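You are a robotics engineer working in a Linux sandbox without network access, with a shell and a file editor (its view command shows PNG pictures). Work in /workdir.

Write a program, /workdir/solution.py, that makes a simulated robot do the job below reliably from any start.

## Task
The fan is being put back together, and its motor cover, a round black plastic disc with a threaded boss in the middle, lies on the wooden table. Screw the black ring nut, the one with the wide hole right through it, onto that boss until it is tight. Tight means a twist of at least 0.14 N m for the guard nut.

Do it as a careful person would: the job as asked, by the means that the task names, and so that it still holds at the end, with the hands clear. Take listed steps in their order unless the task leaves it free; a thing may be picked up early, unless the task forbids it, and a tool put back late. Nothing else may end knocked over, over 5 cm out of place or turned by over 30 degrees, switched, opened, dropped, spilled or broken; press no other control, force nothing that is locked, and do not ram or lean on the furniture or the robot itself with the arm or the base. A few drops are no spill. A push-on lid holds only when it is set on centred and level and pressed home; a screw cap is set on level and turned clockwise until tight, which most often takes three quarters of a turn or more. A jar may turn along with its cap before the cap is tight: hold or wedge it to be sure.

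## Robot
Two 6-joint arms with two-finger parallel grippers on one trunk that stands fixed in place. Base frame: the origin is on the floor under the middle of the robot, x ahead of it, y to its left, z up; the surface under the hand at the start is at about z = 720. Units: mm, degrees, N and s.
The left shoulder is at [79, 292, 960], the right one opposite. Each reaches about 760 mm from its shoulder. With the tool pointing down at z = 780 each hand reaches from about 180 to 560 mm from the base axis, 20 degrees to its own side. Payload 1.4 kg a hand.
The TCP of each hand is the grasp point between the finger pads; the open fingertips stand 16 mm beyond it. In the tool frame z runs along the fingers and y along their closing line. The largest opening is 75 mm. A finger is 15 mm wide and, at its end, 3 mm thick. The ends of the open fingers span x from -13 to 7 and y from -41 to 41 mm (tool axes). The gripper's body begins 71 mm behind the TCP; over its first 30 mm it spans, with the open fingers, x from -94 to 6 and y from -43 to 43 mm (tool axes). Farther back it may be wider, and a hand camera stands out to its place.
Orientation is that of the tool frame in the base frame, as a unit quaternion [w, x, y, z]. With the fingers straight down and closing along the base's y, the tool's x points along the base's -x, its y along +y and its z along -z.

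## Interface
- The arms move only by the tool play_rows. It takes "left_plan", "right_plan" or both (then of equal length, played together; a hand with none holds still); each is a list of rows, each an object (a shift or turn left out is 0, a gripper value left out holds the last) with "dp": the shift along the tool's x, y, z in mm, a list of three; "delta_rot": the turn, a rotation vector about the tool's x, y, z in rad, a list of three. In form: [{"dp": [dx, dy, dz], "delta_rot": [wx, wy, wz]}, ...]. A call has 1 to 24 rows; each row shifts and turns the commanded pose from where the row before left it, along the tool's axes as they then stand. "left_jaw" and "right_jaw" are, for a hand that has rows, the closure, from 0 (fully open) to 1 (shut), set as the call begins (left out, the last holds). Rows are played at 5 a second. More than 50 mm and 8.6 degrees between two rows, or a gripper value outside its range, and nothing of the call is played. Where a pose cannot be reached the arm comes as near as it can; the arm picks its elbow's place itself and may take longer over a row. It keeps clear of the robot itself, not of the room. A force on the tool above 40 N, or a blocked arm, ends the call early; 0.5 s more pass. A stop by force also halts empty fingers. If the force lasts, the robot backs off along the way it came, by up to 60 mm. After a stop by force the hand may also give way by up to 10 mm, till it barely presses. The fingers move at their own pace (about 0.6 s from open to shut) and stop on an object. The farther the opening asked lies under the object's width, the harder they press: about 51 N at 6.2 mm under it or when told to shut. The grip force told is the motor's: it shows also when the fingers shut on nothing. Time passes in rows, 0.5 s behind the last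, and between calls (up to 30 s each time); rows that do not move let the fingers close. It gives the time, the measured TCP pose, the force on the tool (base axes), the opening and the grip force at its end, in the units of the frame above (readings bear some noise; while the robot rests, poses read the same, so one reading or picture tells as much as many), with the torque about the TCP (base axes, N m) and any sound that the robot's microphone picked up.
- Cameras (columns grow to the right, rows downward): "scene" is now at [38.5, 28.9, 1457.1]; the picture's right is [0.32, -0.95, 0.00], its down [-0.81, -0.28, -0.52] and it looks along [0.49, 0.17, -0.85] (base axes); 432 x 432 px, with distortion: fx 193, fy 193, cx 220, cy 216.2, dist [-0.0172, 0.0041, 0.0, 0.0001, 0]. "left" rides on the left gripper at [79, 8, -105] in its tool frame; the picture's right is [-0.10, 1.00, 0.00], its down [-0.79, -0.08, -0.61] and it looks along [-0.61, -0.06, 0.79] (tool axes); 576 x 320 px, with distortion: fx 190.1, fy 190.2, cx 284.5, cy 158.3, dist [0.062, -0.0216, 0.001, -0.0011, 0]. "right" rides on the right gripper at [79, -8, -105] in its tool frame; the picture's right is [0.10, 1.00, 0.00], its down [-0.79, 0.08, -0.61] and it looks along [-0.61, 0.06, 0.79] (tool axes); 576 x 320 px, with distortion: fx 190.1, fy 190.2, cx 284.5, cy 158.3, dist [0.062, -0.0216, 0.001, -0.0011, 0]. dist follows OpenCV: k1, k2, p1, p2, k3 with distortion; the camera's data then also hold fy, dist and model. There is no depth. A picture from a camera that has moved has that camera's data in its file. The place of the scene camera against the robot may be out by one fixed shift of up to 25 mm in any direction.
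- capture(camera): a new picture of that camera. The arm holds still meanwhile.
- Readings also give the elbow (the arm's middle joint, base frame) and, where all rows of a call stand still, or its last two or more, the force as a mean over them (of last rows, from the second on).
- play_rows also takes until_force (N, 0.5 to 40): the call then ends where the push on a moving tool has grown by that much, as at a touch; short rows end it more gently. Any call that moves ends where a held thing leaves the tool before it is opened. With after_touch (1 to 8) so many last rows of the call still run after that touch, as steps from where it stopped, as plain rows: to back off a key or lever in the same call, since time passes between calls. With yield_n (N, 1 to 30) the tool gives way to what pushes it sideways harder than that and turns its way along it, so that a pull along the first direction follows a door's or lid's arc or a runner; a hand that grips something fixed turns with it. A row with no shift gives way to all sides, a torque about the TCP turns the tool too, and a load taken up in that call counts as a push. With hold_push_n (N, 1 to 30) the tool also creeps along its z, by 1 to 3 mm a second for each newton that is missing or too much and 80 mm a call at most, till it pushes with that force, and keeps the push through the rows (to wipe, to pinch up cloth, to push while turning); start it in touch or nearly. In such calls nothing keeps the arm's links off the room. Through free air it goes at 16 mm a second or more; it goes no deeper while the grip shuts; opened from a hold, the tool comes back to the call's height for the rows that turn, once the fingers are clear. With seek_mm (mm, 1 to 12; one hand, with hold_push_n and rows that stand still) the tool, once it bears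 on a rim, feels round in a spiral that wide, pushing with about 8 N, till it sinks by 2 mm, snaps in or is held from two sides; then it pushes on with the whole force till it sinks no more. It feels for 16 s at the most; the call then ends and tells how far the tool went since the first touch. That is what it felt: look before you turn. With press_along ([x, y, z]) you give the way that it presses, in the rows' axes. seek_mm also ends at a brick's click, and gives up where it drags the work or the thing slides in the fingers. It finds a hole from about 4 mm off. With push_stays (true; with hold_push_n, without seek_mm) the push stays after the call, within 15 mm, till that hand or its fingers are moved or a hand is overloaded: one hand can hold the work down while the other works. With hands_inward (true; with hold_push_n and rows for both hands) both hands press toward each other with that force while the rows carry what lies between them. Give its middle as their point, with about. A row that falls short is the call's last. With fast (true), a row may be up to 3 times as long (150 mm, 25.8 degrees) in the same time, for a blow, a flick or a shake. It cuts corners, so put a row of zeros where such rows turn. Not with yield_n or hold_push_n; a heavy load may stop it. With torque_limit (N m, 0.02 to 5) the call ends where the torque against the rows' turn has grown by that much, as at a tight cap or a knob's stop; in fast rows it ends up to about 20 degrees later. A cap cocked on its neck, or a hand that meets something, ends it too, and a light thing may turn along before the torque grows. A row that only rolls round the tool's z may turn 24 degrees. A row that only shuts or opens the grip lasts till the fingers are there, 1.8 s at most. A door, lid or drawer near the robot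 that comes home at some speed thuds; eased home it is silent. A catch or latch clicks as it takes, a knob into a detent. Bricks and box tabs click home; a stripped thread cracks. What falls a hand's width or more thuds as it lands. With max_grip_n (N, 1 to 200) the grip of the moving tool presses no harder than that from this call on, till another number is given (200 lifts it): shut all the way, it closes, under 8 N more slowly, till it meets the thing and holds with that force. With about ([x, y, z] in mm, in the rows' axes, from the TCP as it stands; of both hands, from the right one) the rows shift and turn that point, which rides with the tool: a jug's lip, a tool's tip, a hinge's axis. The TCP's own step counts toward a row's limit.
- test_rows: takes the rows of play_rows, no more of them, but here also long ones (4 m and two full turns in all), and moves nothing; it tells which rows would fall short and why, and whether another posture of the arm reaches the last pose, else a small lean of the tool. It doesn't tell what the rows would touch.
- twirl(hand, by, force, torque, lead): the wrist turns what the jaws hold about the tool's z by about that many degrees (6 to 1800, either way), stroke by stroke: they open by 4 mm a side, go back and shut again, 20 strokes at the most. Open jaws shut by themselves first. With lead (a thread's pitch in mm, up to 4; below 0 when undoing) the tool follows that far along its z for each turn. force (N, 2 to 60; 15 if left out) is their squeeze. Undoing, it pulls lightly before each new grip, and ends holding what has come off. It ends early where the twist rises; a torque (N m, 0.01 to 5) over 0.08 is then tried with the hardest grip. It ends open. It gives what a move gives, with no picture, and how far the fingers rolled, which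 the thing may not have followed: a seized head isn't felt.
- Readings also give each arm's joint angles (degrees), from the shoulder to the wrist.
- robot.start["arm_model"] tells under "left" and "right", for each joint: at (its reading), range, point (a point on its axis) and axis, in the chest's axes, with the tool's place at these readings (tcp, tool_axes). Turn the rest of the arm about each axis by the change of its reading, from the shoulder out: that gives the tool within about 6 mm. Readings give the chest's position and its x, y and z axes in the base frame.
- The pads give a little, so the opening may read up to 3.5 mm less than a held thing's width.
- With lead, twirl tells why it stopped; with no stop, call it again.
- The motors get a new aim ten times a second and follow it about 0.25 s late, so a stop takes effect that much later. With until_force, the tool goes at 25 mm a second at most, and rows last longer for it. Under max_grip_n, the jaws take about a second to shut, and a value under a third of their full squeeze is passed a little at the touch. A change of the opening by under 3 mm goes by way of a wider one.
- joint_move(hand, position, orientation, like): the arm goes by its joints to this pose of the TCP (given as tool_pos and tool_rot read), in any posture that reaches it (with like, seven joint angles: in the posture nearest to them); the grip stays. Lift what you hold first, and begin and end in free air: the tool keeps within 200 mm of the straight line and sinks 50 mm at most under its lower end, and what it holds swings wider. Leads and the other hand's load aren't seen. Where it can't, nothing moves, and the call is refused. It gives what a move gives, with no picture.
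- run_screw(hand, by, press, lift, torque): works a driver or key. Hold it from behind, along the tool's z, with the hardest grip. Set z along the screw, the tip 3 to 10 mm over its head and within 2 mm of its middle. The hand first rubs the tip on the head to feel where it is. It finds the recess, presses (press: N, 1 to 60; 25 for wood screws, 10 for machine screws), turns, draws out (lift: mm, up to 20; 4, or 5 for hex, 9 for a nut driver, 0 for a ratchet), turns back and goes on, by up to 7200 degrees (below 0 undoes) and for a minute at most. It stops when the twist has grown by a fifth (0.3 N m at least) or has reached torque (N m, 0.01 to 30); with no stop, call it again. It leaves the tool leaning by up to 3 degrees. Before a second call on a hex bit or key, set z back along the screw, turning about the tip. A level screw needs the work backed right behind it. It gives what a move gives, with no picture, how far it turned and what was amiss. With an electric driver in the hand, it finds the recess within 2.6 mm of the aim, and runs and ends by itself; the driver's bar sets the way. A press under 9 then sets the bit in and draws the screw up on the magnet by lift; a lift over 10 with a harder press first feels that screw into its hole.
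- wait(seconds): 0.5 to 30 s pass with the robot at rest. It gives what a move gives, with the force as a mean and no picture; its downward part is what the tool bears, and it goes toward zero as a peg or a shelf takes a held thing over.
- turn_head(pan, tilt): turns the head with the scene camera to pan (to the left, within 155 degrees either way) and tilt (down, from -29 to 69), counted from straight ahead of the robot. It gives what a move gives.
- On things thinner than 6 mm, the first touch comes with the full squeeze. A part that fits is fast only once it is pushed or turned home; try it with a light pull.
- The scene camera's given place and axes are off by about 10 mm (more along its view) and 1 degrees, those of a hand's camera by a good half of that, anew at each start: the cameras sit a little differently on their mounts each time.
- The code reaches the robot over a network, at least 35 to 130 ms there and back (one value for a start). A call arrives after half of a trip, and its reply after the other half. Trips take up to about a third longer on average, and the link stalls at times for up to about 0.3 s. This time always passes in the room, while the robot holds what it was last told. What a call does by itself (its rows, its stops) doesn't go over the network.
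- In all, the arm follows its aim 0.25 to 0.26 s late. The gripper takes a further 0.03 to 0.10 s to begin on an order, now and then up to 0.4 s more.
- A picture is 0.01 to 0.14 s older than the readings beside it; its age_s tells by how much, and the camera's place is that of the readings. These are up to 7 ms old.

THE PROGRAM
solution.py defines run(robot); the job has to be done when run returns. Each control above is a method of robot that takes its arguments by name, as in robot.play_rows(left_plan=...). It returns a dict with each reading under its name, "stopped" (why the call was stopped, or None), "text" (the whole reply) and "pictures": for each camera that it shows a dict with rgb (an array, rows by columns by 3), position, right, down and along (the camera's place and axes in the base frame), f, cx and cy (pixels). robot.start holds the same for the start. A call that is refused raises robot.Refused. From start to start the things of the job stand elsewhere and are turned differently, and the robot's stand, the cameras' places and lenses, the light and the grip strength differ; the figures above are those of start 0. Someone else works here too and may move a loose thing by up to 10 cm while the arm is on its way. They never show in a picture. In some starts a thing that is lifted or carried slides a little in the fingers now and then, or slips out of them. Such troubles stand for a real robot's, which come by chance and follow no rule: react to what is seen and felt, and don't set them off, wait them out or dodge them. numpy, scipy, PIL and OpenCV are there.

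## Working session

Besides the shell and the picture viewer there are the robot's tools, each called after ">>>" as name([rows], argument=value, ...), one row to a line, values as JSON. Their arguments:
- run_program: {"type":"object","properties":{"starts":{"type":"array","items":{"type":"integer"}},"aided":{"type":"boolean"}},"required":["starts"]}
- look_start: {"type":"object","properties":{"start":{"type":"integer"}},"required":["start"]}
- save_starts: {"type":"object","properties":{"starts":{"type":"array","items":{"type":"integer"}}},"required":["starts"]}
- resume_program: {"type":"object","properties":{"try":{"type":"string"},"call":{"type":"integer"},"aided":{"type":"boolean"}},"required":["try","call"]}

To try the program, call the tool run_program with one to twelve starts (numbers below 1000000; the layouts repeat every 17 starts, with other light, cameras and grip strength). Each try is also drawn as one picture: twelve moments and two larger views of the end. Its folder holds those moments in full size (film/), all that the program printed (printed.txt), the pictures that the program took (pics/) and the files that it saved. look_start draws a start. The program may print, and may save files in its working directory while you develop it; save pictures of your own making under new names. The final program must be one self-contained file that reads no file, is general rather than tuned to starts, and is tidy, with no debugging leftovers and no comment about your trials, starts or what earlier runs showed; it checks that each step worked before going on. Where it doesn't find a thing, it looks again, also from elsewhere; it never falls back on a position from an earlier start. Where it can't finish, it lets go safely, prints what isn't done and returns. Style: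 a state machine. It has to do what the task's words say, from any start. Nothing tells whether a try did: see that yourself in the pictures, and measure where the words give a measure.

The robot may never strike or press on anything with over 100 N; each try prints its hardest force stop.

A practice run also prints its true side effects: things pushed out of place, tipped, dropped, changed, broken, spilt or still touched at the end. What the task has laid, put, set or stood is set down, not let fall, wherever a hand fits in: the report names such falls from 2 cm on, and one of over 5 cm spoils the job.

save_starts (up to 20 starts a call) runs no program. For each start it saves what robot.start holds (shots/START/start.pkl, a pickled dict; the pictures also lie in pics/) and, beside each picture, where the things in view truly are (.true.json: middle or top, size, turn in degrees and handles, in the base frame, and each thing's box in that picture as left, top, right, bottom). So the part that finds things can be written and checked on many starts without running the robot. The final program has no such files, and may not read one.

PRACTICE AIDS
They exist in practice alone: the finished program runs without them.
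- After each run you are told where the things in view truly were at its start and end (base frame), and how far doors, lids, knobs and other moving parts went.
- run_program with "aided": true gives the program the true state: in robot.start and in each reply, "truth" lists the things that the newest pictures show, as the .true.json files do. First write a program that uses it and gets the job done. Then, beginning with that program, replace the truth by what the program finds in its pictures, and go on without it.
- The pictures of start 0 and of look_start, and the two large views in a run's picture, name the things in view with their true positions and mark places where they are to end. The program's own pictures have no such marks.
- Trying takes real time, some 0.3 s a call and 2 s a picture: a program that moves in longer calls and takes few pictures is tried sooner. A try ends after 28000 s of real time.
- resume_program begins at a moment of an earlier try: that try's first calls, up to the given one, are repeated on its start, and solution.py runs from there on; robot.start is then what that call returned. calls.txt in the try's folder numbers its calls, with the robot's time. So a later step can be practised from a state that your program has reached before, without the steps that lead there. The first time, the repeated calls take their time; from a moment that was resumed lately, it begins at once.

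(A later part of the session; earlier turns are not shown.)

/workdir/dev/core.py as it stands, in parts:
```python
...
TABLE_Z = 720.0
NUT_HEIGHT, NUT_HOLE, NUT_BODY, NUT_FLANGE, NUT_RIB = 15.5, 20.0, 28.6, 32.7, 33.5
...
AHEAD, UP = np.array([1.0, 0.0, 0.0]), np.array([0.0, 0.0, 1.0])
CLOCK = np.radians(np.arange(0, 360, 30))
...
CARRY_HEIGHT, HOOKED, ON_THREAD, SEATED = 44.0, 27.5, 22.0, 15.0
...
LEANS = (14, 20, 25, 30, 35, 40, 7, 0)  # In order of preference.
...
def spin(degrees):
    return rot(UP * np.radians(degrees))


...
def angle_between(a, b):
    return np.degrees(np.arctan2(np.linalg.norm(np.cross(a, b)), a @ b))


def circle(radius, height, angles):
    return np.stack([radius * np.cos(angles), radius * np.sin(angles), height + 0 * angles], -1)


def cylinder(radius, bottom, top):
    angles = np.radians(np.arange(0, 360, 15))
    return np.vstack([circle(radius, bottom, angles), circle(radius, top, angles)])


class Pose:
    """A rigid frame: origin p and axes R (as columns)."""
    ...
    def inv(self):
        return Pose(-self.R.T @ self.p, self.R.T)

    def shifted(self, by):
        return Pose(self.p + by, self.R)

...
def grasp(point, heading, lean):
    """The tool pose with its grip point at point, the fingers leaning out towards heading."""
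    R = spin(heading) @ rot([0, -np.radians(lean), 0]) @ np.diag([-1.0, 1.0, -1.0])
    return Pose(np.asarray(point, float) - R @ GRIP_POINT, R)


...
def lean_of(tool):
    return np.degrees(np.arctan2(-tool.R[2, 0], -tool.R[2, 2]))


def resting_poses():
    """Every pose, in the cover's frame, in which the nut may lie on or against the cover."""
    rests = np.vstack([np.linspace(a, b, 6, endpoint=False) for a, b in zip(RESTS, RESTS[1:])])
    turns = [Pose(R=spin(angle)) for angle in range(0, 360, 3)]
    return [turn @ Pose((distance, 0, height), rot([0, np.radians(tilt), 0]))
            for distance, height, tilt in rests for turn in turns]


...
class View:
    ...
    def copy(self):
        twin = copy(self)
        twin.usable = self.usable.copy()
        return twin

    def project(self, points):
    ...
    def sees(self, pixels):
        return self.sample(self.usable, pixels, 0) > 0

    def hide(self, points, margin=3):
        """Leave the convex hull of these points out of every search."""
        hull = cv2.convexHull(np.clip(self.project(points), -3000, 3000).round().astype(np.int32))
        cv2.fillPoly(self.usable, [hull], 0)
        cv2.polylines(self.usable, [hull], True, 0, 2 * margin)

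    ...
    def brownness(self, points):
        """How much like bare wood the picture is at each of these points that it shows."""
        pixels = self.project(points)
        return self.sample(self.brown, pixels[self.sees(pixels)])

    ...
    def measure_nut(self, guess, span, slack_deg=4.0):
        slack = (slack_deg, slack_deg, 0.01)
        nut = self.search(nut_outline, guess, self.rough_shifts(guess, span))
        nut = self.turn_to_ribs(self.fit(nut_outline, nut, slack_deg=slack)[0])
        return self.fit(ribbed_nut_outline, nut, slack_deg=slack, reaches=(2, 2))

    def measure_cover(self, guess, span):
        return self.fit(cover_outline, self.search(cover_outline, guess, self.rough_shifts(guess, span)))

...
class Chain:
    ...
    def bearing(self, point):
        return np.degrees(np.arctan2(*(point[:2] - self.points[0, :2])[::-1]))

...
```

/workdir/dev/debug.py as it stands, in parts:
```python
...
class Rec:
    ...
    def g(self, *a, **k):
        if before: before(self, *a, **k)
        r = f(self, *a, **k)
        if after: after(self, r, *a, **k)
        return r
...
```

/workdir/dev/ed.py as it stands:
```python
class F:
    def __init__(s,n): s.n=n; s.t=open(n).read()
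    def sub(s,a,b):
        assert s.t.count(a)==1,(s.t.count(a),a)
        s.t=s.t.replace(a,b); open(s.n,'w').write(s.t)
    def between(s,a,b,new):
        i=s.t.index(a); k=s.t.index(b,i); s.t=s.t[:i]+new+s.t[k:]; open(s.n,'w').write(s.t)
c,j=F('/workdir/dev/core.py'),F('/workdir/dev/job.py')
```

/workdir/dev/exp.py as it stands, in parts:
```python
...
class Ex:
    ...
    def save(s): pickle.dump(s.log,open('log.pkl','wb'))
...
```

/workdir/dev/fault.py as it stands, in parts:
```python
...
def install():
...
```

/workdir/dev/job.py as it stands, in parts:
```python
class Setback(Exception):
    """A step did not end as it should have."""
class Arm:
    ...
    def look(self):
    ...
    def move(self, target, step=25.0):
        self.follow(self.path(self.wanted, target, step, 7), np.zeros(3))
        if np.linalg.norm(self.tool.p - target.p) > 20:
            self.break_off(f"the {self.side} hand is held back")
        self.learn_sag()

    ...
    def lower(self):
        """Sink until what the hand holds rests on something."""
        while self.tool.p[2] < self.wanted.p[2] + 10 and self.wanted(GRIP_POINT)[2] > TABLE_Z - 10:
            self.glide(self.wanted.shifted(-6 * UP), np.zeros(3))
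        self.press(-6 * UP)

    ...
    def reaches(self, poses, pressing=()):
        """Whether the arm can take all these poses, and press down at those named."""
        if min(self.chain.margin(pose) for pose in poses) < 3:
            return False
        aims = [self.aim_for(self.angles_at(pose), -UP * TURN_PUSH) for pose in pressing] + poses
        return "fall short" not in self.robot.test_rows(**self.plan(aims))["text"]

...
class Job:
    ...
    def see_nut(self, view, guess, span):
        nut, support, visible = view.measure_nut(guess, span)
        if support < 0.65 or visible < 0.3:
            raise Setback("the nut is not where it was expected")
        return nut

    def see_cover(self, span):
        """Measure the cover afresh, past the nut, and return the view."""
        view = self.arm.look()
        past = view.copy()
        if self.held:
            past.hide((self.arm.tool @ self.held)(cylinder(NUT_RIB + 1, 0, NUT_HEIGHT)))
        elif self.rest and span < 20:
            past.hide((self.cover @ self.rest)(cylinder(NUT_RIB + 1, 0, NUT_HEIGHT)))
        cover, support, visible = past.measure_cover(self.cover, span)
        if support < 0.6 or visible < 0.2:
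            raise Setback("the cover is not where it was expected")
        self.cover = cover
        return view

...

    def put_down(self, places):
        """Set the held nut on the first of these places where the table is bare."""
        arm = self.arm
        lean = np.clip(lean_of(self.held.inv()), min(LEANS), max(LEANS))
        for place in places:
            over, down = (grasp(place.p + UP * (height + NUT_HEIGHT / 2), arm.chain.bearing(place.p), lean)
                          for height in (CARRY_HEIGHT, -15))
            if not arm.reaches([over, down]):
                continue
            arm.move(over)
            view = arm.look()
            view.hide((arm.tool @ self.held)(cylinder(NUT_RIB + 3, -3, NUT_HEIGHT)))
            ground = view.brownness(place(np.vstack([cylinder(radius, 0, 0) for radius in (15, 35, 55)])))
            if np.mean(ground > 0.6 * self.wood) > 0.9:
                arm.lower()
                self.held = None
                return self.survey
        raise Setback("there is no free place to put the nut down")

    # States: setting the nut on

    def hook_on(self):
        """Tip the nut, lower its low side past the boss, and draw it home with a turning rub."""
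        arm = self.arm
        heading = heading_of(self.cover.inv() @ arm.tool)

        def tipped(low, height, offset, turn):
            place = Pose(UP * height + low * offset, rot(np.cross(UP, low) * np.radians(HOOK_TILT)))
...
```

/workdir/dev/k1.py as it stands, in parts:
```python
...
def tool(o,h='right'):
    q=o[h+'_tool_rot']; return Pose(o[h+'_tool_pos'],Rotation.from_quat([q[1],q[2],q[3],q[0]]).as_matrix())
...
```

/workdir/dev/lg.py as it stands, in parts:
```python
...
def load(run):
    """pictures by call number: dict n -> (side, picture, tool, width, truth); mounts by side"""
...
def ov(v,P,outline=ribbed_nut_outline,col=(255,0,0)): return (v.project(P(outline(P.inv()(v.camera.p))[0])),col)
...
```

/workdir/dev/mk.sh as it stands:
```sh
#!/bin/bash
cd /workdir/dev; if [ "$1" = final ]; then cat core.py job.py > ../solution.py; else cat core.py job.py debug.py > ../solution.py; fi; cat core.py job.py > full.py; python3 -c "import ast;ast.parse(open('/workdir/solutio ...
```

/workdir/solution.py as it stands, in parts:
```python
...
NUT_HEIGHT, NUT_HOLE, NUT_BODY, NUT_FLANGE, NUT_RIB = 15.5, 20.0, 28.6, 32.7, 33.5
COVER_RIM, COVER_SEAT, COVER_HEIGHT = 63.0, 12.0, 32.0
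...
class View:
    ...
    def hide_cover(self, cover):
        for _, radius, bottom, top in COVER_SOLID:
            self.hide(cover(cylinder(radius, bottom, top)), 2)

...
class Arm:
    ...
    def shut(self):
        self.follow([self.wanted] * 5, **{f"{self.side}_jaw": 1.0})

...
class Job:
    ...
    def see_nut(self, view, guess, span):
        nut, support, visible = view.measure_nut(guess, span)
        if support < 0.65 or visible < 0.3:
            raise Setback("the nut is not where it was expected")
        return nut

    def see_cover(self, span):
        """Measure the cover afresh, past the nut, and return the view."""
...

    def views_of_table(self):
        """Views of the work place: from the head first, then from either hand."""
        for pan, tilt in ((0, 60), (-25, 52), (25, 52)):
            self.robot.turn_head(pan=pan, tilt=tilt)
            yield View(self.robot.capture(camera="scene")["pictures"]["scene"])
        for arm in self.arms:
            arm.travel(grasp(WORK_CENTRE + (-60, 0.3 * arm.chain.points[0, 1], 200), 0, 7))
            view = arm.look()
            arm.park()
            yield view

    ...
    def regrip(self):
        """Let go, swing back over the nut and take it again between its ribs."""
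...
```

```bash
cd /workdir/dev && python3 - <<'E'
import glob,re,numpy as np
# statistics of cover fits by state across recent runs
rows=[]
for r in ('018','019','021','022','023','024'):
  for d in glob.glob('/workdir/runs/%s_start*'%r):
    st=''
    for l in open(d+'/printed.txt'):
        if l.startswith('=='): st=l.split()[1]
        m=re.match(r'\s+#(\d+) (cover|nut) \[(.*?)\] \[(.*?)\] h\S+ s(\S+) v(\S+)',l)
        if m:
            p=list(map(float,m[3].split()));t=np.hypot(*map(float,m[4].split()))
            rows.append((d.split('/')[-1],st,m[2],int(m[1]),p[2],t,float(m[5]),float(m[6])))
import collections
for kind in ('cover','nut'):
  by=collections.defaultdict(list)
  for r in rows:
    if r[2]==kind: by[r[1]].append(r)
  for st,R in by.items():
    a=np.array([r[4:] for r in R]); g=a[a[:,2]>0.8]
    if len(g): print(kind,st,len(a),'good z',g[:,0].min(),g[:,0].max(),'tilt',np.percentile(g[:,1],[50,99,100]).round(1),'vis',g[:,3].min())
  for r in rows:
    if r[2]==kind and (r[6]<=0.8 or r[5]>8) and r[7]>0.15: print('   ',r[:5],'%.1f'%r[5],r[6:])
E
```

```text
cover inspect_parts 85 good z 715.7 728.6 tilt [2.5 4.4 4.4] vis 0.47
cover carry 281 good z 712.0 729.9 tilt [2.5 4.5 4.6] vis 0.37
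cover hook_on 317 good z 712.0 728.9 tilt [2.5 4.5 4.6] vis 0.51
cover set_level 64 good z 713.9 728.9 tilt [2.5 4.4 4.5] vis 0.67
cover turn 152 good z 714.6 727.2 tilt [2.3 5.1 5.2] vis 0.66
cover regrip 333 good z 718.6 726.4 tilt [2.2 4.5 4.6] vis 0.62
cover choose_turning_arm 5 good z 720.4 724.1 tilt [1.8 2.9 2.9] vis 0.83
cover search_cover 145 good z 712.2 730.0 tilt [2.8 5.1 5.3] vis 0.48
cover pick_off_cover 86 good z 716.7 731.7 tilt [3.7 4.5 4.6] vis 0.13
cover back_away 17 good z 716.7 732.8 tilt [2.3 4.2 4.2] vis 0.38
    ('022_start4', 'search_cover', 'cover', 177, 723.9) 3.5 (0.79, 0.79)
    ('022_start8', 'search_cover', 'cover', 175, 728.7) 3.4 (0.77, 0.86)
    ('022_start8', 'search_cover', 'cover', 178, 725.4) 2.5 (0.79, 0.87)
    ('022_start3', 'search_cover', 'cover', 162, 711.8) 4.3 (0.8, 1.0)
    ('022_start12', 'search_cover', 'cover', 161, 718.0) 1.8 (0.74, 0.81)
    ('022_start12', 'search_cover', 'cover', 164, 719.6) 1.3 (0.71, 0.85)
    ('022_start7', 'search_cover', 'cover', 181, 725.0) 1.7 (0.79, 0.79)
    ('022_start7', 'search_cover', 'cover', 184, 722.8) 0.4 (0.78, 0.8)
    ('022_start6', 'search_cover', 'cover', 147, 722.4) 1.7 (0.76, 0.76)
    ('022_start6', 'search_cover', 'cover', 153, 723.4) 3.6 (0.75, 0.8)
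    ('022_start1', 'search_cover', 'cover', 251, 720.4) 1.4 (0.76, 0.68)
    ('022_start1', 'search_cover', 'cover', 254, 719.2) 1.4 (0.66, 0.9)
    ('022_start1', 'search_cover', 'cover', 257, 719.6) 1.4 (0.65, 0.91)
    ('022_start1', 'search_cover', 'cover', 260, 719.7) 1.7 (0.61, 0.92)
    ('022_start1', 'search_cover', 'cover', 263, 720.5) 1.4 (0.62, 1.0)
    ('022_start1', 'pick_off_cover', 'cover', 346, 720.4) 1.3 (0.64, 0.8)
    ('022_start1', 'regrip', 'cover', 758, 719.3) 0.9 (0.76, 0.79)
    ('022_start14', 'search_cover', 'cover', 165, 722.7) 0.9 (0.75, 0.79)
    ('023_start14', 'search_cover', 'cover', 212, 724.0) 2.0 (0.71, 0.77)
    ('023_start14', 'search_cover', 'cover', 348, 725.7) 1.9 (0.78, 1.0)
    ('023_start14', 'search_cover', 'cover', 354, 724.1) 1.9 (0.71, 0.77)
    ('023_start8', 'carry', 'cover', 92, 726.0) 3.7 (0.15, 0.48)
    ('023_start6', 'search_cover', 'cover', 170, 721.6) 2.0 (0.79, 0.86)
    ('023_start6', 'search_cover', 'cover', 176, 723.2) 3.4 (0.76, 0.8)
    ('024_start11', 'carry', 'cover', 88, 706.2) 2.4 (0.11, 0.57)
    ('024_start4', 'search_cover', 'cover', 239, 725.5) 2.7 (0.8, 0.82)
    ('024_start4', 'search_cover', 'cover', 243, 723.3) 2.7 (0.79, 0.84)
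    ('024_start8', 'inspect_parts', 'cover', 10, 690.8) 25.7 (0.59, 0.69)
    ('024_start8', 'carry', 'cover', 101, 724.2) 3.2 (0.09, 0.5)
    ('024_start8', 'search_cover', 'cover', 239, 726.5) 3.5 (0.63, 0.84)
    ('024_start8', 'search_cover', 'cover', 373, 726.8) 3.0 (0.68, 0.84)
    ('024_start8', 'search_cover', 'cover', 507, 726.6) 3.5 (0.68, 0.83)
    ('024_start8', 'search_cover', 'cover', 641, 726.7) 3.4 (0.71, 0.84)
    ('024_start8', 'search_cover', 'cover', 775, 726.5) 3.8 (0.71, 0.83)
    ('024_start8', 'search_cover', 'cover', 913, 726.7) 3.1 (0.68, 0.83)
    ('024_start8', 'search_cover', 'cover', 1051, 726.9) 3.1 (0.67, 0.86)
    ('024_start8', 'search_cover', 'cover', 1189, 726.9) 3.2 (0.65, 0.84)
    ('024_start7', 'carry', 'cover', 90, 705.8) 0.9 (0.1, 0.72)
    ('024_start6', 'back_away', 'cover', 107, 737.1) 2.7 (0.79, 0.83)
    ('024_start6', 'search_cover', 'cover', 198, 722.3) 1.9 (0.79, 0.87)
    ('024_start6', 'search_cover', 'cover', 204, 723.3) 3.3 (0.76, 0.79)
nut inspect_parts 86 good z 714.4 730.7 tilt [2.8 5.3 5.6] vis 0.59
nut pick 426 good z 711.3 752.4 tilt [2.7 5.  5.4] vis 0.76
nut carry 17 good z 752.8 768.6 tilt [ 2.9 10.3 10.4] vis 0.65
nut pick_off_cover 19 good z 732.9 737.5 tilt [11.5 12.6 12.7] vis 0.17
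    ('018_start29', 'inspect_parts', 'nut', 14, 716.9) 1.1 (0.76, 0.74)
    ('018_start29', 'pick', 'nut', 50, 717.0) 2.1 (0.77, 1.0)
    ('018_start29', 'pick', 'nut', 52, 716.8) 1.9 (0.77, 1.0)
    ('018_start21', 'pick', 'nut', 56, 719.1) 1.0 (0.8, 1.0)
    ('018_start24', 'inspect_parts', 'nut', 14, 724.2) 2.4 (0.77, 0.9)
    ('018_start23', 'pick', 'nut', 48, 725.3) 3.2 (0.65, 1.0)
    ('019_start40', 'inspect_parts', 'nut', 14, 727.2) 1.4 (0.66, 0.9)
    ('019_start40', 'pick', 'nut', 41, 725.8) 2.8 (0.79, 1.0)
    ('019_start40', 'pick', 'nut', 45, 726.2) 2.9 (0.79, 1.0)
    ('019_start40', 'pick', 'nut', 47, 725.8) 3.2 (0.71, 1.0)
    ('019_start34', 'inspect_parts', 'nut', 14, 723.7) 2.2 (0.79, 1.0)
    ('021_start78', 'inspect_parts', 'nut', 14, 721.6) 1.5 (0.76, 0.84)
    ('021_start78', 'pick', 'nut', 51, 720.5) 2.1 (0.77, 1.0)
    ('021_start73', 'inspect_parts', 'nut', 14, 726.9) 2.8 (0.79, 1.0)
    ('021_start73', 'pick', 'nut', 53, 725.5) 2.8 (0.8, 1.0)
    ('021_start72', 'inspect_parts', 'nut', 14, 720.8) 0.7 (0.8, 0.94)
    ('021_start72', 'pick', 'nut', 52, 720.2) 1.1 (0.76, 1.0)
    ('021_start71', 'inspect_parts', 'nut', 14, 712.4) 4.0 (0.8, 1.0)
    ('021_start71', 'pick', 'nut', 45, 712.7) 4.6 (0.8, 1.0)
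    ('021_start71', 'pick', 'nut', 49, 713.1) 4.6 (0.76, 1.0)
    ('021_start71', 'pick', 'nut', 51, 713.1) 5.0 (0.77, 1.0)
    ('021_start84', 'pick', 'nut', 55, 723.2) 3.8 (0.79, 1.0)
    ('021_start76', 'inspect_parts', 'nut', 14, 726.6) 3.6 (0.76, 0.92)
    ('021_start76', 'pick', 'nut', 54, 725.5) 3.0 (0.78, 1.0)
    ('021_start79', 'pick', 'nut', 44, 715.4) 3.0 (0.79, 1.0)
    ('022_start8', 'pick', 'nut', 54, 725.0) 3.1 (0.8, 1.0)
    ('022_start3', 'inspect_parts', 'nut', 14, 712.9) 4.0 (0.78, 1.0)
    ('022_start3', 'inspect_parts', 'nut', 291, 725.1) 9.4 (0.7, 1.0)
    ('022_start3', 'pick', 'nut', 340, 724.7) 6.9 (0.65, 1.0)
    ('022_start3', 'pick', 'nut', 342, 725.3) 5.1 (0.75, 1.0)
    ('022_start3', 'pick', 'nut', 344, 724.9) 4.1 (0.8, 1.0)
    ('022_start5', 'inspect_parts', 'nut', 76, 725.3) 3.4 (0.77, 0.95)
    ('022_start7', 'inspect_parts', 'nut', 14, 722.5) 5.0 (0.79, 0.63)
    ('022_start6', 'inspect_parts', 'nut', 14, 727.0) 2.3 (0.74, 0.91)
    ('022_start6', 'pick', 'nut', 48, 725.6) 2.9 (0.76, 1.0)
    ('022_start1', 'carry', 'nut', 467, 758.9) 10.4 (0.97, 0.92)
    ('022_start10', 'pick', 'nut', 51, 720.4) 2.2 (0.78, 1.0)
    ('022_start2', 'inspect_parts', 'nut', 10, 720.8) 1.3 (0.76, 1.0)
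    ('022_start2', 'pick', 'nut', 35, 719.8) 1.8 (0.74, 1.0)
    ('022_start2', 'pick', 'nut', 37, 719.6) 1.5 (0.77, 1.0)
    ('022_start14', 'inspect_parts', 'nut', 14, 730.2) 3.4 (0.79, 1.0)
    ('022_start14', 'pick', 'nut', 47, 730.1) 3.2 (0.78, 1.0)
    ('022_start14', 'pick', 'nut', 49, 729.3) 3.4 (0.75, 1.0)
    ('022_start9', 'inspect_parts', 'nut', 14, 718.4) 1.2 (0.77, 0.7)
    ('022_start9', 'inspect_parts', 'nut', 111, 721.8) 2.7 (0.75, 0.93)
    ('022_start9', 'pick', 'nut', 160, 721.2) 2.8 (0.78, 1.0)
    ('022_start9', 'pick', 'nut', 162, 720.5) 2.3 (0.8, 1.0)
    ('022_start9', 'pick', 'nut', 164, 720.5) 2.2 (0.76, 1.0)
    ('022_start9', 'pick', 'nut', 166, 720.5) 2.5 (0.78, 1.0)
    ('023_start14', 'inspect_parts', 'nut', 14, 730.6) 3.6 (0.78, 1.0)
    ('023_start14', 'pick', 'nut', 48, 729.4) 3.4 (0.78, 1.0)
    ('023_start14', 'pick', 'nut', 50, 729.4) 3.2 (0.75, 1.0)
    ('023_start14', 'inspect_parts', 'nut', 408, 726.6) 3.1 (0.78, 1.0)
    ('023_start14', 'pick', 'nut', 457, 727.3) 0.8 (0.79, 1.0)
    ('023_start14', 'pick', 'nut', 459, 726.1) 2.5 (0.76, 1.0)
    ('023_start9', 'inspect_parts', 'nut', 14, 718.0) 0.9 (0.75, 0.76)
    ('023_start9', 'pick', 'nut', 48, 743.0) 3.1 (0.12, 0.94)
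    ('023_start9', 'inspect_parts', 'nut', 63, 718.0) 1.4 (0.78, 0.7)
    ('023_start9', 'pick', 'nut', 100, 718.3) 1.7 (0.73, 1.0)
    ('023_start9', 'pick', 'nut', 102, 718.1) 1.6 (0.78, 1.0)
    ('023_start7', 'carry', 'nut', 81, 754.7) 8.3 (1.0, 0.68)
    ('023_start8', 'pick', 'nut', 54, 724.9) 3.2 (0.79, 1.0)
    ('023_start2', 'inspect_parts', 'nut', 10, 721.0) 1.1 (0.74, 1.0)
    ('023_start2', 'pick', 'nut', 34, 719.4) 1.8 (0.77, 1.0)
    ('023_start2', 'pick', 'nut', 36, 719.6) 1.7 (0.75, 1.0)
    ('023_start2', 'pick', 'nut', 123, 724.8) 3.3 (0.8, 1.0)
    ('023_start2', 'pick', 'nut', 335, 723.6) 3.4 (0.76, 1.0)
    ('023_start2', 'pick', 'nut', 337, 723.4) 3.4 (0.8, 1.0)
    ('023_start2', 'pick', 'nut', 339, 723.3) 3.2 (0.79, 1.0)
    ('023_start3', 'inspect_parts', 'nut', 14, 712.8) 3.3 (0.79, 1.0)
    ('023_start3', 'pick', 'nut', 44, 711.8) 4.9 (0.79, 1.0)
    ('023_start3', 'pick', 'nut', 46, 712.2) 4.5 (0.79, 1.0)
    ('023_start3', 'inspect_parts', 'nut', 118, 724.2) 6.2 (0.68, 1.0)
    ('023_start3', 'pick', 'nut', 167, 724.3) 7.9 (0.66, 1.0)
    ('023_start3', 'pick', 'nut', 169, 724.7) 5.5 (0.69, 1.0)
    ('023_start3', 'pick', 'nut', 171, 725.1) 4.3 (0.8, 1.0)
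    ('023_start3', 'pick', 'nut', 173, 724.5) 4.1 (0.78, 1.0)
    ('023_start6', 'inspect_parts', 'nut', 14, 727.4) 1.8 (0.77, 0.94)
    ('023_start6', 'pick', 'nut', 48, 726.2) 2.9 (0.74, 1.0)
    ('023_start12', 'pick', 'nut', 52, 728.4) 5.2 (0.76, 0.89)
    ('023_start10', 'inspect_parts', 'nut', 14, 721.3) 2.0 (0.8, 1.0)
    ('023_start10', 'pick', 'nut', 51, 720.6) 2.0 (0.77, 1.0)
    ('023_start4', 'carry', 'nut', 144, 754.5) 9.5 (1.0, 0.71)
    ('024_start5', 'inspect_parts', 'nut', 14, 725.8) 3.0 (0.79, 1.0)
    ('024_start14', 'pick', 'nut', 49, 729.7) 3.3 (0.76, 1.0)
    ('024_start11', 'pick', 'nut', 48, 716.2) 2.6 (0.76, 1.0)
    ('024_start10', 'pick', 'nut', 51, 720.5) 1.8 (0.8, 1.0)
    ('024_start8', 'pick', 'nut', 60, 726.0) 3.3 (0.79, 1.0)
    ('024_start8', 'pick_off_cover', 'nut', 247, 736.0) 12.0 (0.83, 0.17)
    ('024_start8', 'pick_off_cover', 'nut', 249, 733.7) 11.2 (0.78, 0.19)
    ('024_start8', 'pick_off_cover', 'nut', 381, 737.5) 12.1 (0.83, 0.18)
    ('024_start8', 'pick_off_cover', 'nut', 383, 734.0) 11.8 (0.83, 0.18)
    ('024_start8', 'pick_off_cover', 'nut', 515, 735.0) 12.2 (0.94, 0.18)
    ('024_start8', 'pick_off_cover', 'nut', 517, 733.4) 12.0 (0.78, 0.18)
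    ('024_start8', 'pick_off_cover', 'nut', 649, 735.9) 12.7 (0.89, 0.18)
    ('024_start8', 'pick_off_cover', 'nut', 651, 733.8) 11.1 (0.83, 0.18)
    ('024_start8', 'pick_off_cover', 'nut', 783, 736.2) 11.5 (0.83, 0.18)
    ('024_start8', 'pick_off_cover', 'nut', 785, 734.2) 11.2 (0.83, 0.18)
    ('024_start8', 'pick_off_cover', 'nut', 787, 733.0) 10.4 (0.83, 0.19)
    ('024_start8', 'pick_off_cover', 'nut', 921, 736.0) 11.2 (0.83, 0.18)
    ('024_start8', 'pick_off_cover', 'nut', 923, 732.9) 12.2 (0.94, 0.18)
    ('024_start8', 'pick_off_cover', 'nut', 925, 732.8) 11.5 (0.78, 0.19)
    ('024_start8', 'pick_off_cover', 'nut', 1059, 736.0) 11.8 (0.78, 0.18)
    ('024_start8', 'pick_off_cover', 'nut', 1061, 734.8) 10.3 (0.78, 0.19)
    ('024_start8', 'pick_off_cover', 'nut', 1063, 734.8) 10.4 (0.83, 0.19)
    ('024_start8', 'pick_off_cover', 'nut', 1197, 736.3) 11.3 (0.83, 0.17)
    ('024_start8', 'pick_off_cover', 'nut', 1199, 735.1) 10.5 (0.78, 0.19)
    ('024_start9', 'inspect_parts', 'nut', 14, 717.9) 1.1 (0.75, 0.74)
    ('024_start3', 'inspect_parts', 'nut', 14, 713.3) 4.0 (0.78, 1.0)
    ('024_start3', 'pick', 'nut', 50, 711.7) 4.4 (0.8, 1.0)
    ('024_start7', 'inspect_parts', 'nut', 14, 725.0) 1.9 (0.76, 0.57)
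    ('024_start7', 'pick', 'nut', 156, 724.2) 1.9 (0.8, 1.0)
    ('024_start6', 'inspect_parts', 'nut', 14, 727.4) 2.2 (0.76, 0.93)
    ('024_start6', 'pick', 'nut', 48, 725.6) 3.0 (0.73, 1.0)
```

```bash
cd /workdir/dev && ./mk.sh && cat > d4.py <<'E'
from lg import *
import glob,sys
from multiprocessing import Pool
def work(run):
    V=load(run); out=[]
    for n in [n for n,(s,p,T,w,t) in V.out.items() if s!='scene'][:5]:
        v=V(n)
        for name,t in v.truth.items():
            c=np.array(t.get('centre',t.get('top',[0,0,0])),float)
            if not 700<c[2]<760: continue
            g=Pose([c[0],c[1],720])
            if not v.sees(v.project(g.p[None]))[0] or np.linalg.norm(g.p-v.camera.p)>330: continue
            P,s,vis=v.copy().measure_nut(g,25)
            out.append((name,'nut',s,vis,P.p[2],angle_between(P.axis,UP),np.linalg.norm((P.p-g.p)[:2]),run,n))
            P,s,vis=v.copy().measure_cover(g,25)
            out.append((name,'cover',s,vis,P.p[2],angle_between(P.axis,UP),np.linalg.norm((P.p-g.p)[:2]),run,n))
    return out
runs=[d.split('/')[-1] for r in ('018','019','021') for d in glob.glob('/workdir/runs/%s_start*'%r)]
R=sum(Pool(4).map(work,runs),[])
pickle.dump(R,open('/tmp/d4.pkl','wb'))
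for kind in ('nut','cover'):
  for name in sorted({r[0] for r in R}):
    A=[r for r in R if r[0]==name and r[1]==kind and r[3]>0.3]
    if not A: continue
    a=np.array([r[2:7] for r in A]); print(kind,name,len(a),'support',np.percentile(a[:,0],[0,5,50,95,100]))
    if name!={'nut':'guard nut','cover':'motor cover'}[kind]:
        for r in sorted(A,key=lambda r:-r[2])[:4]:
            if r[2]>0.45: print('     ',np.array(r[2:7]),r[7:])
E
nproc; time python3 d4.py
```

```text
2
nut grease brush 4 support [0.12 0.13 0.27 0.48 0.5 ]
      [  0.5    0.78 703.67  16.75   8.54] ('019_start47', 10)
nut guard nut 156 support [0.62 0.77 0.87 0.96 1.  ]
nut motor cover 36 support [0.19 0.22 0.28 0.41 0.45]
      [  0.45   1.   736.48  14.2   17.28] ('019_start36', 10)
nut spinner nut 3 support [0.17 0.18 0.28 0.31 0.31]
nut steel parts dish 114 support [0.18 0.3  0.54 0.67 0.69]
      [  0.69   1.   712.17   8.61  12.92] ('021_start78', 53)
      [  0.68   1.   720.54   8.4   19.3 ] ('018_start26', 52)
      [  0.68   1.   732.26  12.88  53.22] ('018_start28', 49)
      [  0.67   0.88 724.26   1.77  23.38] ('021_start83', 54)
cover grease brush 4 support [0.03 0.05 0.15 0.19 0.2 ]
cover guard nut 156 support [0.06 0.11 0.26 0.34 0.51]
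      [  0.51   0.5  707.47   4.75  33.91] ('019_start48', 10)
cover motor cover 36 support [0.99 1.   1.   1.   1.  ]
cover spinner nut 3 support [0.1  0.11 0.16 0.2  0.2 ]
cover steel parts dish 114 support [0.2  0.21 0.31 0.43 0.78]
      [  0.78   0.6  733.22   2.26  14.96] ('021_start76', 56)
      [  0.71   0.65 696.38   8.4   23.23] ('021_start71', 49)
      [  0.6    0.65 711.79  10.04  13.4 ] ('019_start40', 10)
      [  0.5    1.   717.74   6.5   29.46] ('021_start73', 14)
real	0m19.272s
user	0m34.219s
sys	0m2.590s
```

```bash
cd /workdir/dev && cat vis0.py | sed -n 1,60p | grep -n "def show" -A14; grep -n "def grid" -A10 vis0.py; cat > d5.py <<'E'
from lg import *
ims=[]
for run,n,name,kind in (('021_start78',53,'steel parts dish','nut'),('021_start83',54,'steel parts dish','nut'),('021_start76',56,'steel parts dish','cover'),('018_start23',48,'guard nut','nut'),('019_start40',14,'guard nut','nut'),('021_start71',49,'steel parts dish','cover')):
    v=load(run)(n); c=v.truth[name]['centre']; g=Pose([c[0],c[1],720])
    P,s,vis=(v.copy().measure_nut if kind=='nut' else v.copy().measure_cover)(g,25)
    im=cv2.resize(v.rgb,None,fx=1.3,fy=1.3).copy()
    for p in ov(v,P,ribbed_nut_outline if kind=='nut' else cover_outline)[0]: cv2.circle(im,tuple(int(x*1.3) for x in p),1,(255,0,0),-1)
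    ims.append(im)
from PIL import Image
Image.fromarray(np.vstack([np.hstack(ims[i:i+2]) for i in (0,2,4)])).save('/tmp/a.png')
E
python3 d5.py
```

```text
22:def show(v,curves,centre,half,S=4,g=.6):
23-    x0,y0=int(centre[0]-half),int(centre[1]-half)
24-    M=np.array([[S,0,S*(-x0+.5)-.5],[0,S,S*(-y0+.5)-.5]])
25-    im=cv2.warpAffine(v.rgb,M,(2*half*S,2*half*S),flags=cv2.INTER_CUBIC)
26-    im=(255*(im/255.)**g).astype(np.uint8)
27-    for uv,col in curves:
28-        for p in uv:
29-            q=M@[p[0],p[1],1]
30-            if np.all(np.abs(q)<5000): cv2.circle(im,(int(round(q[0])),int(round(q[1]))),1,col,-1)
31-    return im
32-def grid(ims,n,fn='/tmp/m.png'):
33-    ims=list(ims)
34-    while len(ims)%n: ims.append(ims[0]*0)
35-    cv2.imwrite(fn,np.vstack([np.hstack(ims[i:i+n]) for i in range(0,len(ims),n)])[...,::-1])
32:def grid(ims,n,fn='/tmp/m.png'):
33-    ims=list(ims)
34-    while len(ims)%n: ims.append(ims[0]*0)
35-    cv2.imwrite(fn,np.vstack([np.hstack(ims[i:i+n]) for i in range(0,len(ims),n)])[...,::-1])
```

View /tmp/a.png

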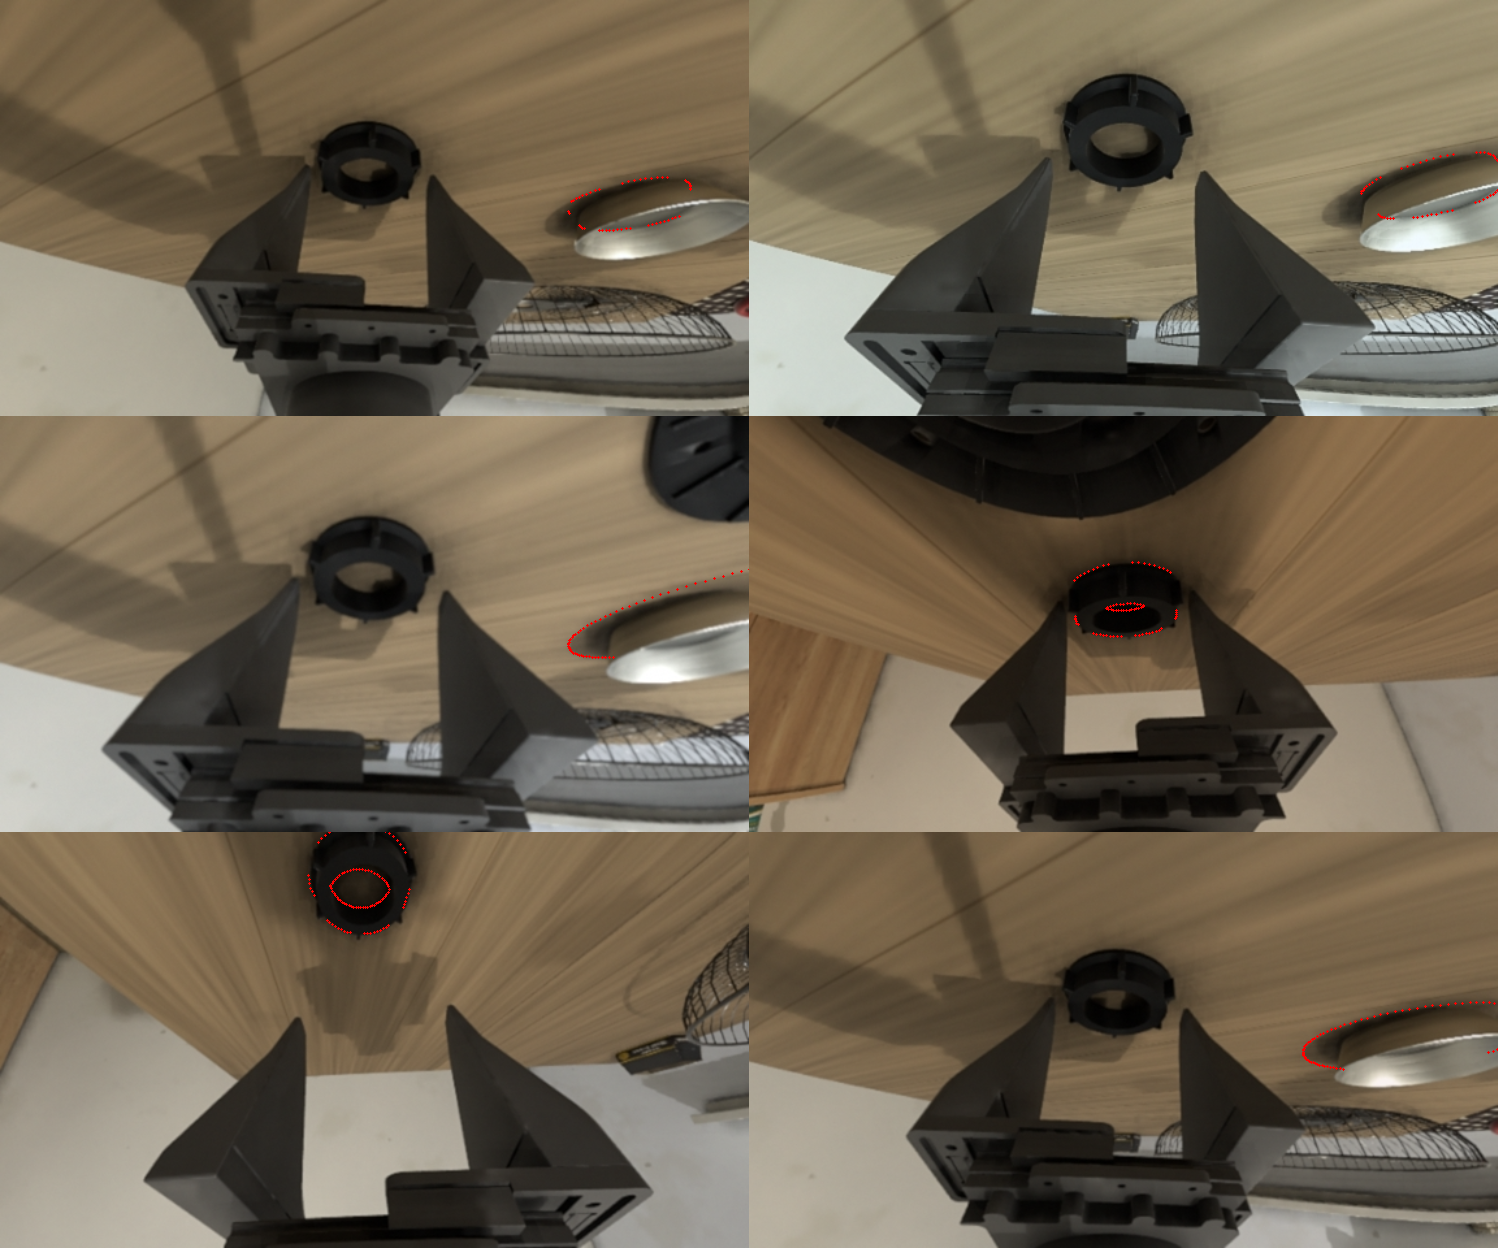

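```bash
cd /workdir/dev && cp core.py core_v3.py && cp job.py job_v3.py && python3 - <<'E'
from ed import *
c.sub('''def resting_poses():''','''def lies_flat(part):
    """Whether a measured pose is plausible for something that lies on the table."""
    return angle_between(part.axis, UP) < 12 and -22 < part.p[2] - TABLE_Z < 35


def resting_poses():''')
j.sub('''        if support < 0.65 or visible < 0.3:
            raise Setback("the nut is not where it was expected")
        return nut
''','''        if support < 0.55 or visible < 0.3 or not (self.held or self.rest or lies_flat(nut)):
            raise Setback("the nut is not where it was expected")
        return nut
''')
j.sub("if support < 0.6 or visible < 0.2:","if support < 0.6 or visible < 0.2 or not lies_flat(cover):")
j.between('''    def put_down(self, places):''','''    # States: setting the nut on''','''    def put_down(self, places):
        """Set the held nut on the first of these places where the table, seen from beside it, is bare."""
        arm = self.arm
        lean = np.clip(lean_of(self.held.inv()), min(LEANS), max(LEANS))
        for place in places:
            heading = arm.chain.bearing(place.p)
            over, down = (grasp(place.p + UP * (height + NUT_HEIGHT / 2), heading, lean)
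                          for height in (CARRY_HEIGHT, -15))
            sides = [over.shifted(spin(heading + angle) @ (95 * AHEAD)) for angle in (-110, 110)]
            sides = [side for side in sides if arm.reaches([side, over, down])]
            if not sides:
                continue
            arm.move(min(sides, key=lambda side: np.linalg.norm(side.p - arm.tool.p)))
            view = arm.look()
            view.hide((arm.tool @ self.held)(cylinder(NUT_RIB + 3, -3, NUT_HEIGHT)))
            ground = view.brownness(place(np.vstack([circle(radius, 0, CLOCK) for radius in range(10, 60, 9)])))
            if len(ground) > 40 and np.mean(ground > 0.6 * self.wood) > 0.95:
                arm.move(over)
                arm.lower()
                self.held = None
                return self.survey
        raise Setback("there is no free place to put the nut down")

''')
E
grep -n "def grip_on_cover" -A18 job.py; sed -n '/== pick_off_cover/,/Setback/p' ../runs/024_start8/printed.txt | head -24 | cut -c1-220
```

```text
544:    def grip_on_cover(self, heading, lean):
545-        """Come down on the nut where it is on the cover, guided by the cover's outline, and grip it."""
546-        arm = self.arm
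547-        for above, step, look in ((30, 20, True), (19, 5, not self.threaded), (10, 5, True), (1, 5, False)):
548-            arm.move(self.grip_pose(above, heading, lean), step)
549-            if look:
550-                view = self.see_cover(15)
551-                if np.linalg.norm(self.rest.p[:2]) > COVER_RIM - NUT_HOLE:
552-                    view.hide_cover(self.cover)
553-                    with suppress(Setback):
554-                        self.rest = self.cover.inv() @ self.see_nut(view, self.cover @ self.rest, 9)
555-        arm.shut()
556-        if not arm.holds_nut:
557-            self.threaded = False
558-            raise Setback("the fingers missed the nut on the cover")
559-        self.see_cover(10)
560-
561-    def regrip(self):
562-        """Let go, swing back over the nut and take it again between its ribs."""
== pick_off_cover right 112.4 cpu 5
   #244 mv r 117.9 [382.6 -28.5 791. ] hd 18 e [-0.3 -0.3 -0.4] [-0.  -0.  -0.1] F [3.5, 2.9, -1.3] Tz 0.04 w 74.8
   #245 cover [440.6  -2.8 730.3] [-1.2 -3.5] h0 s1.00 v0.74 GRIP [-57.  -22.   63.3] TRUE [387 -39 735] y-20 t14 [443 -19 736] y19 t0
   #246 mv r 119.3 [380.8 -22.8 768.7] hd 18 e [-2.1  0.9 -0.2] [0.  0.1 0.2] F [-0.8, -2.3, 3.3] Tz 0.02 w 74.8
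   #247 cover [439.2  -3.4 729.1] [-1.  -3.6] h0 s0.98 v0.54 GRIP [-57.8 -16.8  41.5] TRUE [387 -39 735] y-20 t14 [443 -19 736] y19 t0
   #247 nut [380.9 -25.2 736. ] [-11.4  -3.9] h-163 s0.83 v0.17 grip [ 7.4  2.6 31.6] lean 19.9 roll 2.7 TRUE [387 -39 735] y-20 t14 [443 -19 736] y19 t0
   #248 mv r 120.8 [382.1 -22.7 757.1] hd 18 e [0.2 1.  0.2] [-0.  -0.2  0. ] F [0.0, 0.6, 2.8] Tz -0.01 w 74.8
   #249 cover [439.3  -4.8 729.1] [-0.9 -3.6] h0 s0.97 v0.38 GRIP [-57.2 -16.2  29.8] TRUE [387 -39 735] y-20 t14 [443 -19 736] y19 t0
   #249 nut [382.6 -25.7 733.7] [-10.4  -4.1] h-162 s0.78 v0.19 grip [ 4.5  3.4 22.8] lean 21.0 roll 2.3 TRUE [387 -39 735] y-20 t14 [443 -19 736] y19 t0
   #250 mv r 122.1 [382.3 -26.3 746.8] hd 18 e [ 0.3 -1.7 -1.1] [-0.3  0.1 -0.1] F [0.1, 1.8, 2.1] Tz -0.05 w 74.8
   #251 cover [444.5  11.2 734.2] [-0.9 -3.6] h0 s0.00 v0.00 GRIP [-62.  -36.8  15.7] TRUE [386 -39 735] y-22 t14 [443 -19 736] y19 t0
Setback in pick_off_cover: the cover is not where it was expected
== pick_off_cover right 173.4 cpu 8
   #378 mv r 179.0 [382.4 -28.5 790.9] hd 18 e [-0.5 -0.4 -0.5] [ 0.   0.1 -0. ] F [3.6, 1.5, -2.4] Tz 0.06 w 74.8
   #379 cover [440.7  -2.9 730.2] [-1.2 -3.5] h0 s1.00 v0.73 GRIP [-56.9 -21.9  63.2] TRUE [386 -39 735] y-22 t14 [443 -19 736] y19 t0
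   #380 mv r 180.3 [381.9 -24.  768.6] hd 18 e [-1.1 -0.2 -0.2] [0.  0.  0.3] F [-0.2, -0.2, 2.2] Tz -0.02 w 74.8
   #381 cover [439.5  -3.3 729.2] [-0.9 -3.7] h0 s0.98 v0.53 GRIP [-56.9 -18.1  41.6] TRUE [386 -39 735] y-22 t14 [443 -19 736] y19 t0
   #381 nut [378.9 -25.7 737.5] [-11.2  -4.6] h-162 s0.83 v0.18 grip [ 9.9  1.2 29.8] lean 20.1 roll 2.1 TRUE [386 -39 735] y-22 t14 [443 -19 736] y19 t0
   #382 mv r 181.8 [380.4 -24.1 756.5] hd 18 e [-1.7 -0.5 -0.4] [0.  0.2 0.2] F [-0.2, -0.1, 2.4] Tz 0.04 w 74.8
   #383 cover [439.1  -3.9 729.2] [-1.  -3.6] h0 s0.97 v0.37 GRIP [-58.5 -17.7  29.2] TRUE [386 -39 735] y-22 t14 [443 -19 736] y19 t0
   #383 nut [381.3 -24.7 734. ] [-10.7  -5. ] h-162 s0.83 v0.18 grip [ 3.8  2.1 21.8] lean 20.0 roll 1.8 TRUE [386 -39 735] y-22 t14 [443 -19 736] y19 t0
   #384 mv r 183.1 [381.3 -24.4 746.7] hd 18 e [-0.5 -0.6 -1.2] [-0.1  0.1 -0.2] F [-0.5, -1.6, 2.5] Tz -0.01 w 74.8
   #385 cover [443.7  14.  734.3] [-1.  -3.6] h0 s0.00 v0.00 GRIP [-62.1 -37.3  16.1] TRUE [386 -39 735] y-22 t14 [443 -19 736] y19 t0
Setback in pick_off_cover: the cover is not where it was expected
```

```bash
cd /workdir/dev && python3 - <<'E'
from ed import *
j.between('''            if look:
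                view = self.see_cover(15)''','''    def regrip(self):''','''            if look:
                self.see_nut_and_cover(15)
        arm.shut()
        if not arm.holds_nut:
            self.threaded = False
            raise Setback("the fingers missed the nut on the cover")
        self.see_nut_and_cover(10)

''')
j.sub('''    def views_of_table(self):''','''    def see_nut_and_cover(self, span):
        """Measure the cover under the nut. A nut at the rim shows its own outline, but may hide the cover's."""
        if np.linalg.norm(self.rest.p[:2]) < COVER_RIM - NUT_HOLE:
            self.see_cover(span)
            return
        with suppress(Setback):
            view = self.see_cover(span)
            view.hide_cover(self.cover)
            self.rest = self.cover.inv() @ self.see_nut(view, self.cover @ self.rest, 9)

    def views_of_table(self):''')
E
grep -n "FAULT at" ../runs/02[23]_start*/printed.txt | cut -c1-120
cat > f_a.py <<'E'
SHORT = 0
FAULTS = {8: ('hook_on', 'drop', 58, 180), 5: ('hook_on', 'drop', 55, 160), 3: ('carry', 'moved', 'cover', 70, -60), 7: ('carry', 'moved', 'cover', -60, 20),
          9: ('regrip', 'forget'), 11: ('hook_on', 'drop', 75, 200)}
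install()
E
./mk.sh && cat fault.py f_a.py >> ../solution.py
```

```text
../runs/022_start1/printed.txt:33:FAULT at hook_on ('drop', 4, 0)
../runs/022_start10/printed.txt:33:FAULT at hook_on ('quit_',)
../runs/022_start12/printed.txt:34:FAULT at hook_on ('drop', 48, -90)
../runs/022_start14/printed.txt:33:FAULT at hook_on ('drop', 30, 180)
../runs/022_start2/printed.txt:82:FAULT at hook_on ('drop', 8, 0)
../runs/022_start3/printed.txt:34:FAULT at hook_on ('drop', 80, -90)
../runs/022_start4/printed.txt:42:FAULT at set_level ('drop', None, 0)
../runs/022_start5/printed.txt:26:FAULT at carry ('drop', None, 0)
../runs/022_start6/printed.txt:33:FAULT at hook_on ('drop', 28, -90)
../runs/022_start7/printed.txt:55:FAULT at choose_turning_arm ('forget',)
../runs/022_start8/printed.txt:34:FAULT at hook_on ('drop', 12, 180)
../runs/022_start9/printed.txt:33:FAULT at hook_on ('drop', 100, 90)
../runs/023_start1/printed.txt:33:FAULT at hook_on ('drop', 4, 0)
../runs/023_start10/printed.txt:33:FAULT at hook_on ('slide', 0, 4, 0)
../runs/023_start12/printed.txt:34:FAULT at hook_on ('slide', 0, -6, 0)
../runs/023_start14/printed.txt:33:FAULT at hook_on ('drop', 15, -90)
../runs/023_start2/printed.txt:82:FAULT at hook_on ('drop', 8, 0)
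../runs/023_start3/printed.txt:34:FAULT at hook_on ('drop', 80, -90)
../runs/023_start4/printed.txt:33:FAULT at hook_on ('slide', 0, 0, 9)
../runs/023_start5/printed.txt:34:FAULT at hook_on ('slide', 6, -2, -6)
../runs/023_start6/printed.txt:33:FAULT at hook_on ('drop', 6, 90)
../runs/023_start7/printed.txt:25:FAULT at carry ('slide', -5, -4, 8)
../runs/023_start8/printed.txt:26:FAULT at carry ('moved', 'cover', 70, -60)
../runs/023_start9/printed.txt:12:FAULT at pick ('moved', 'nut', -40, 70)
```

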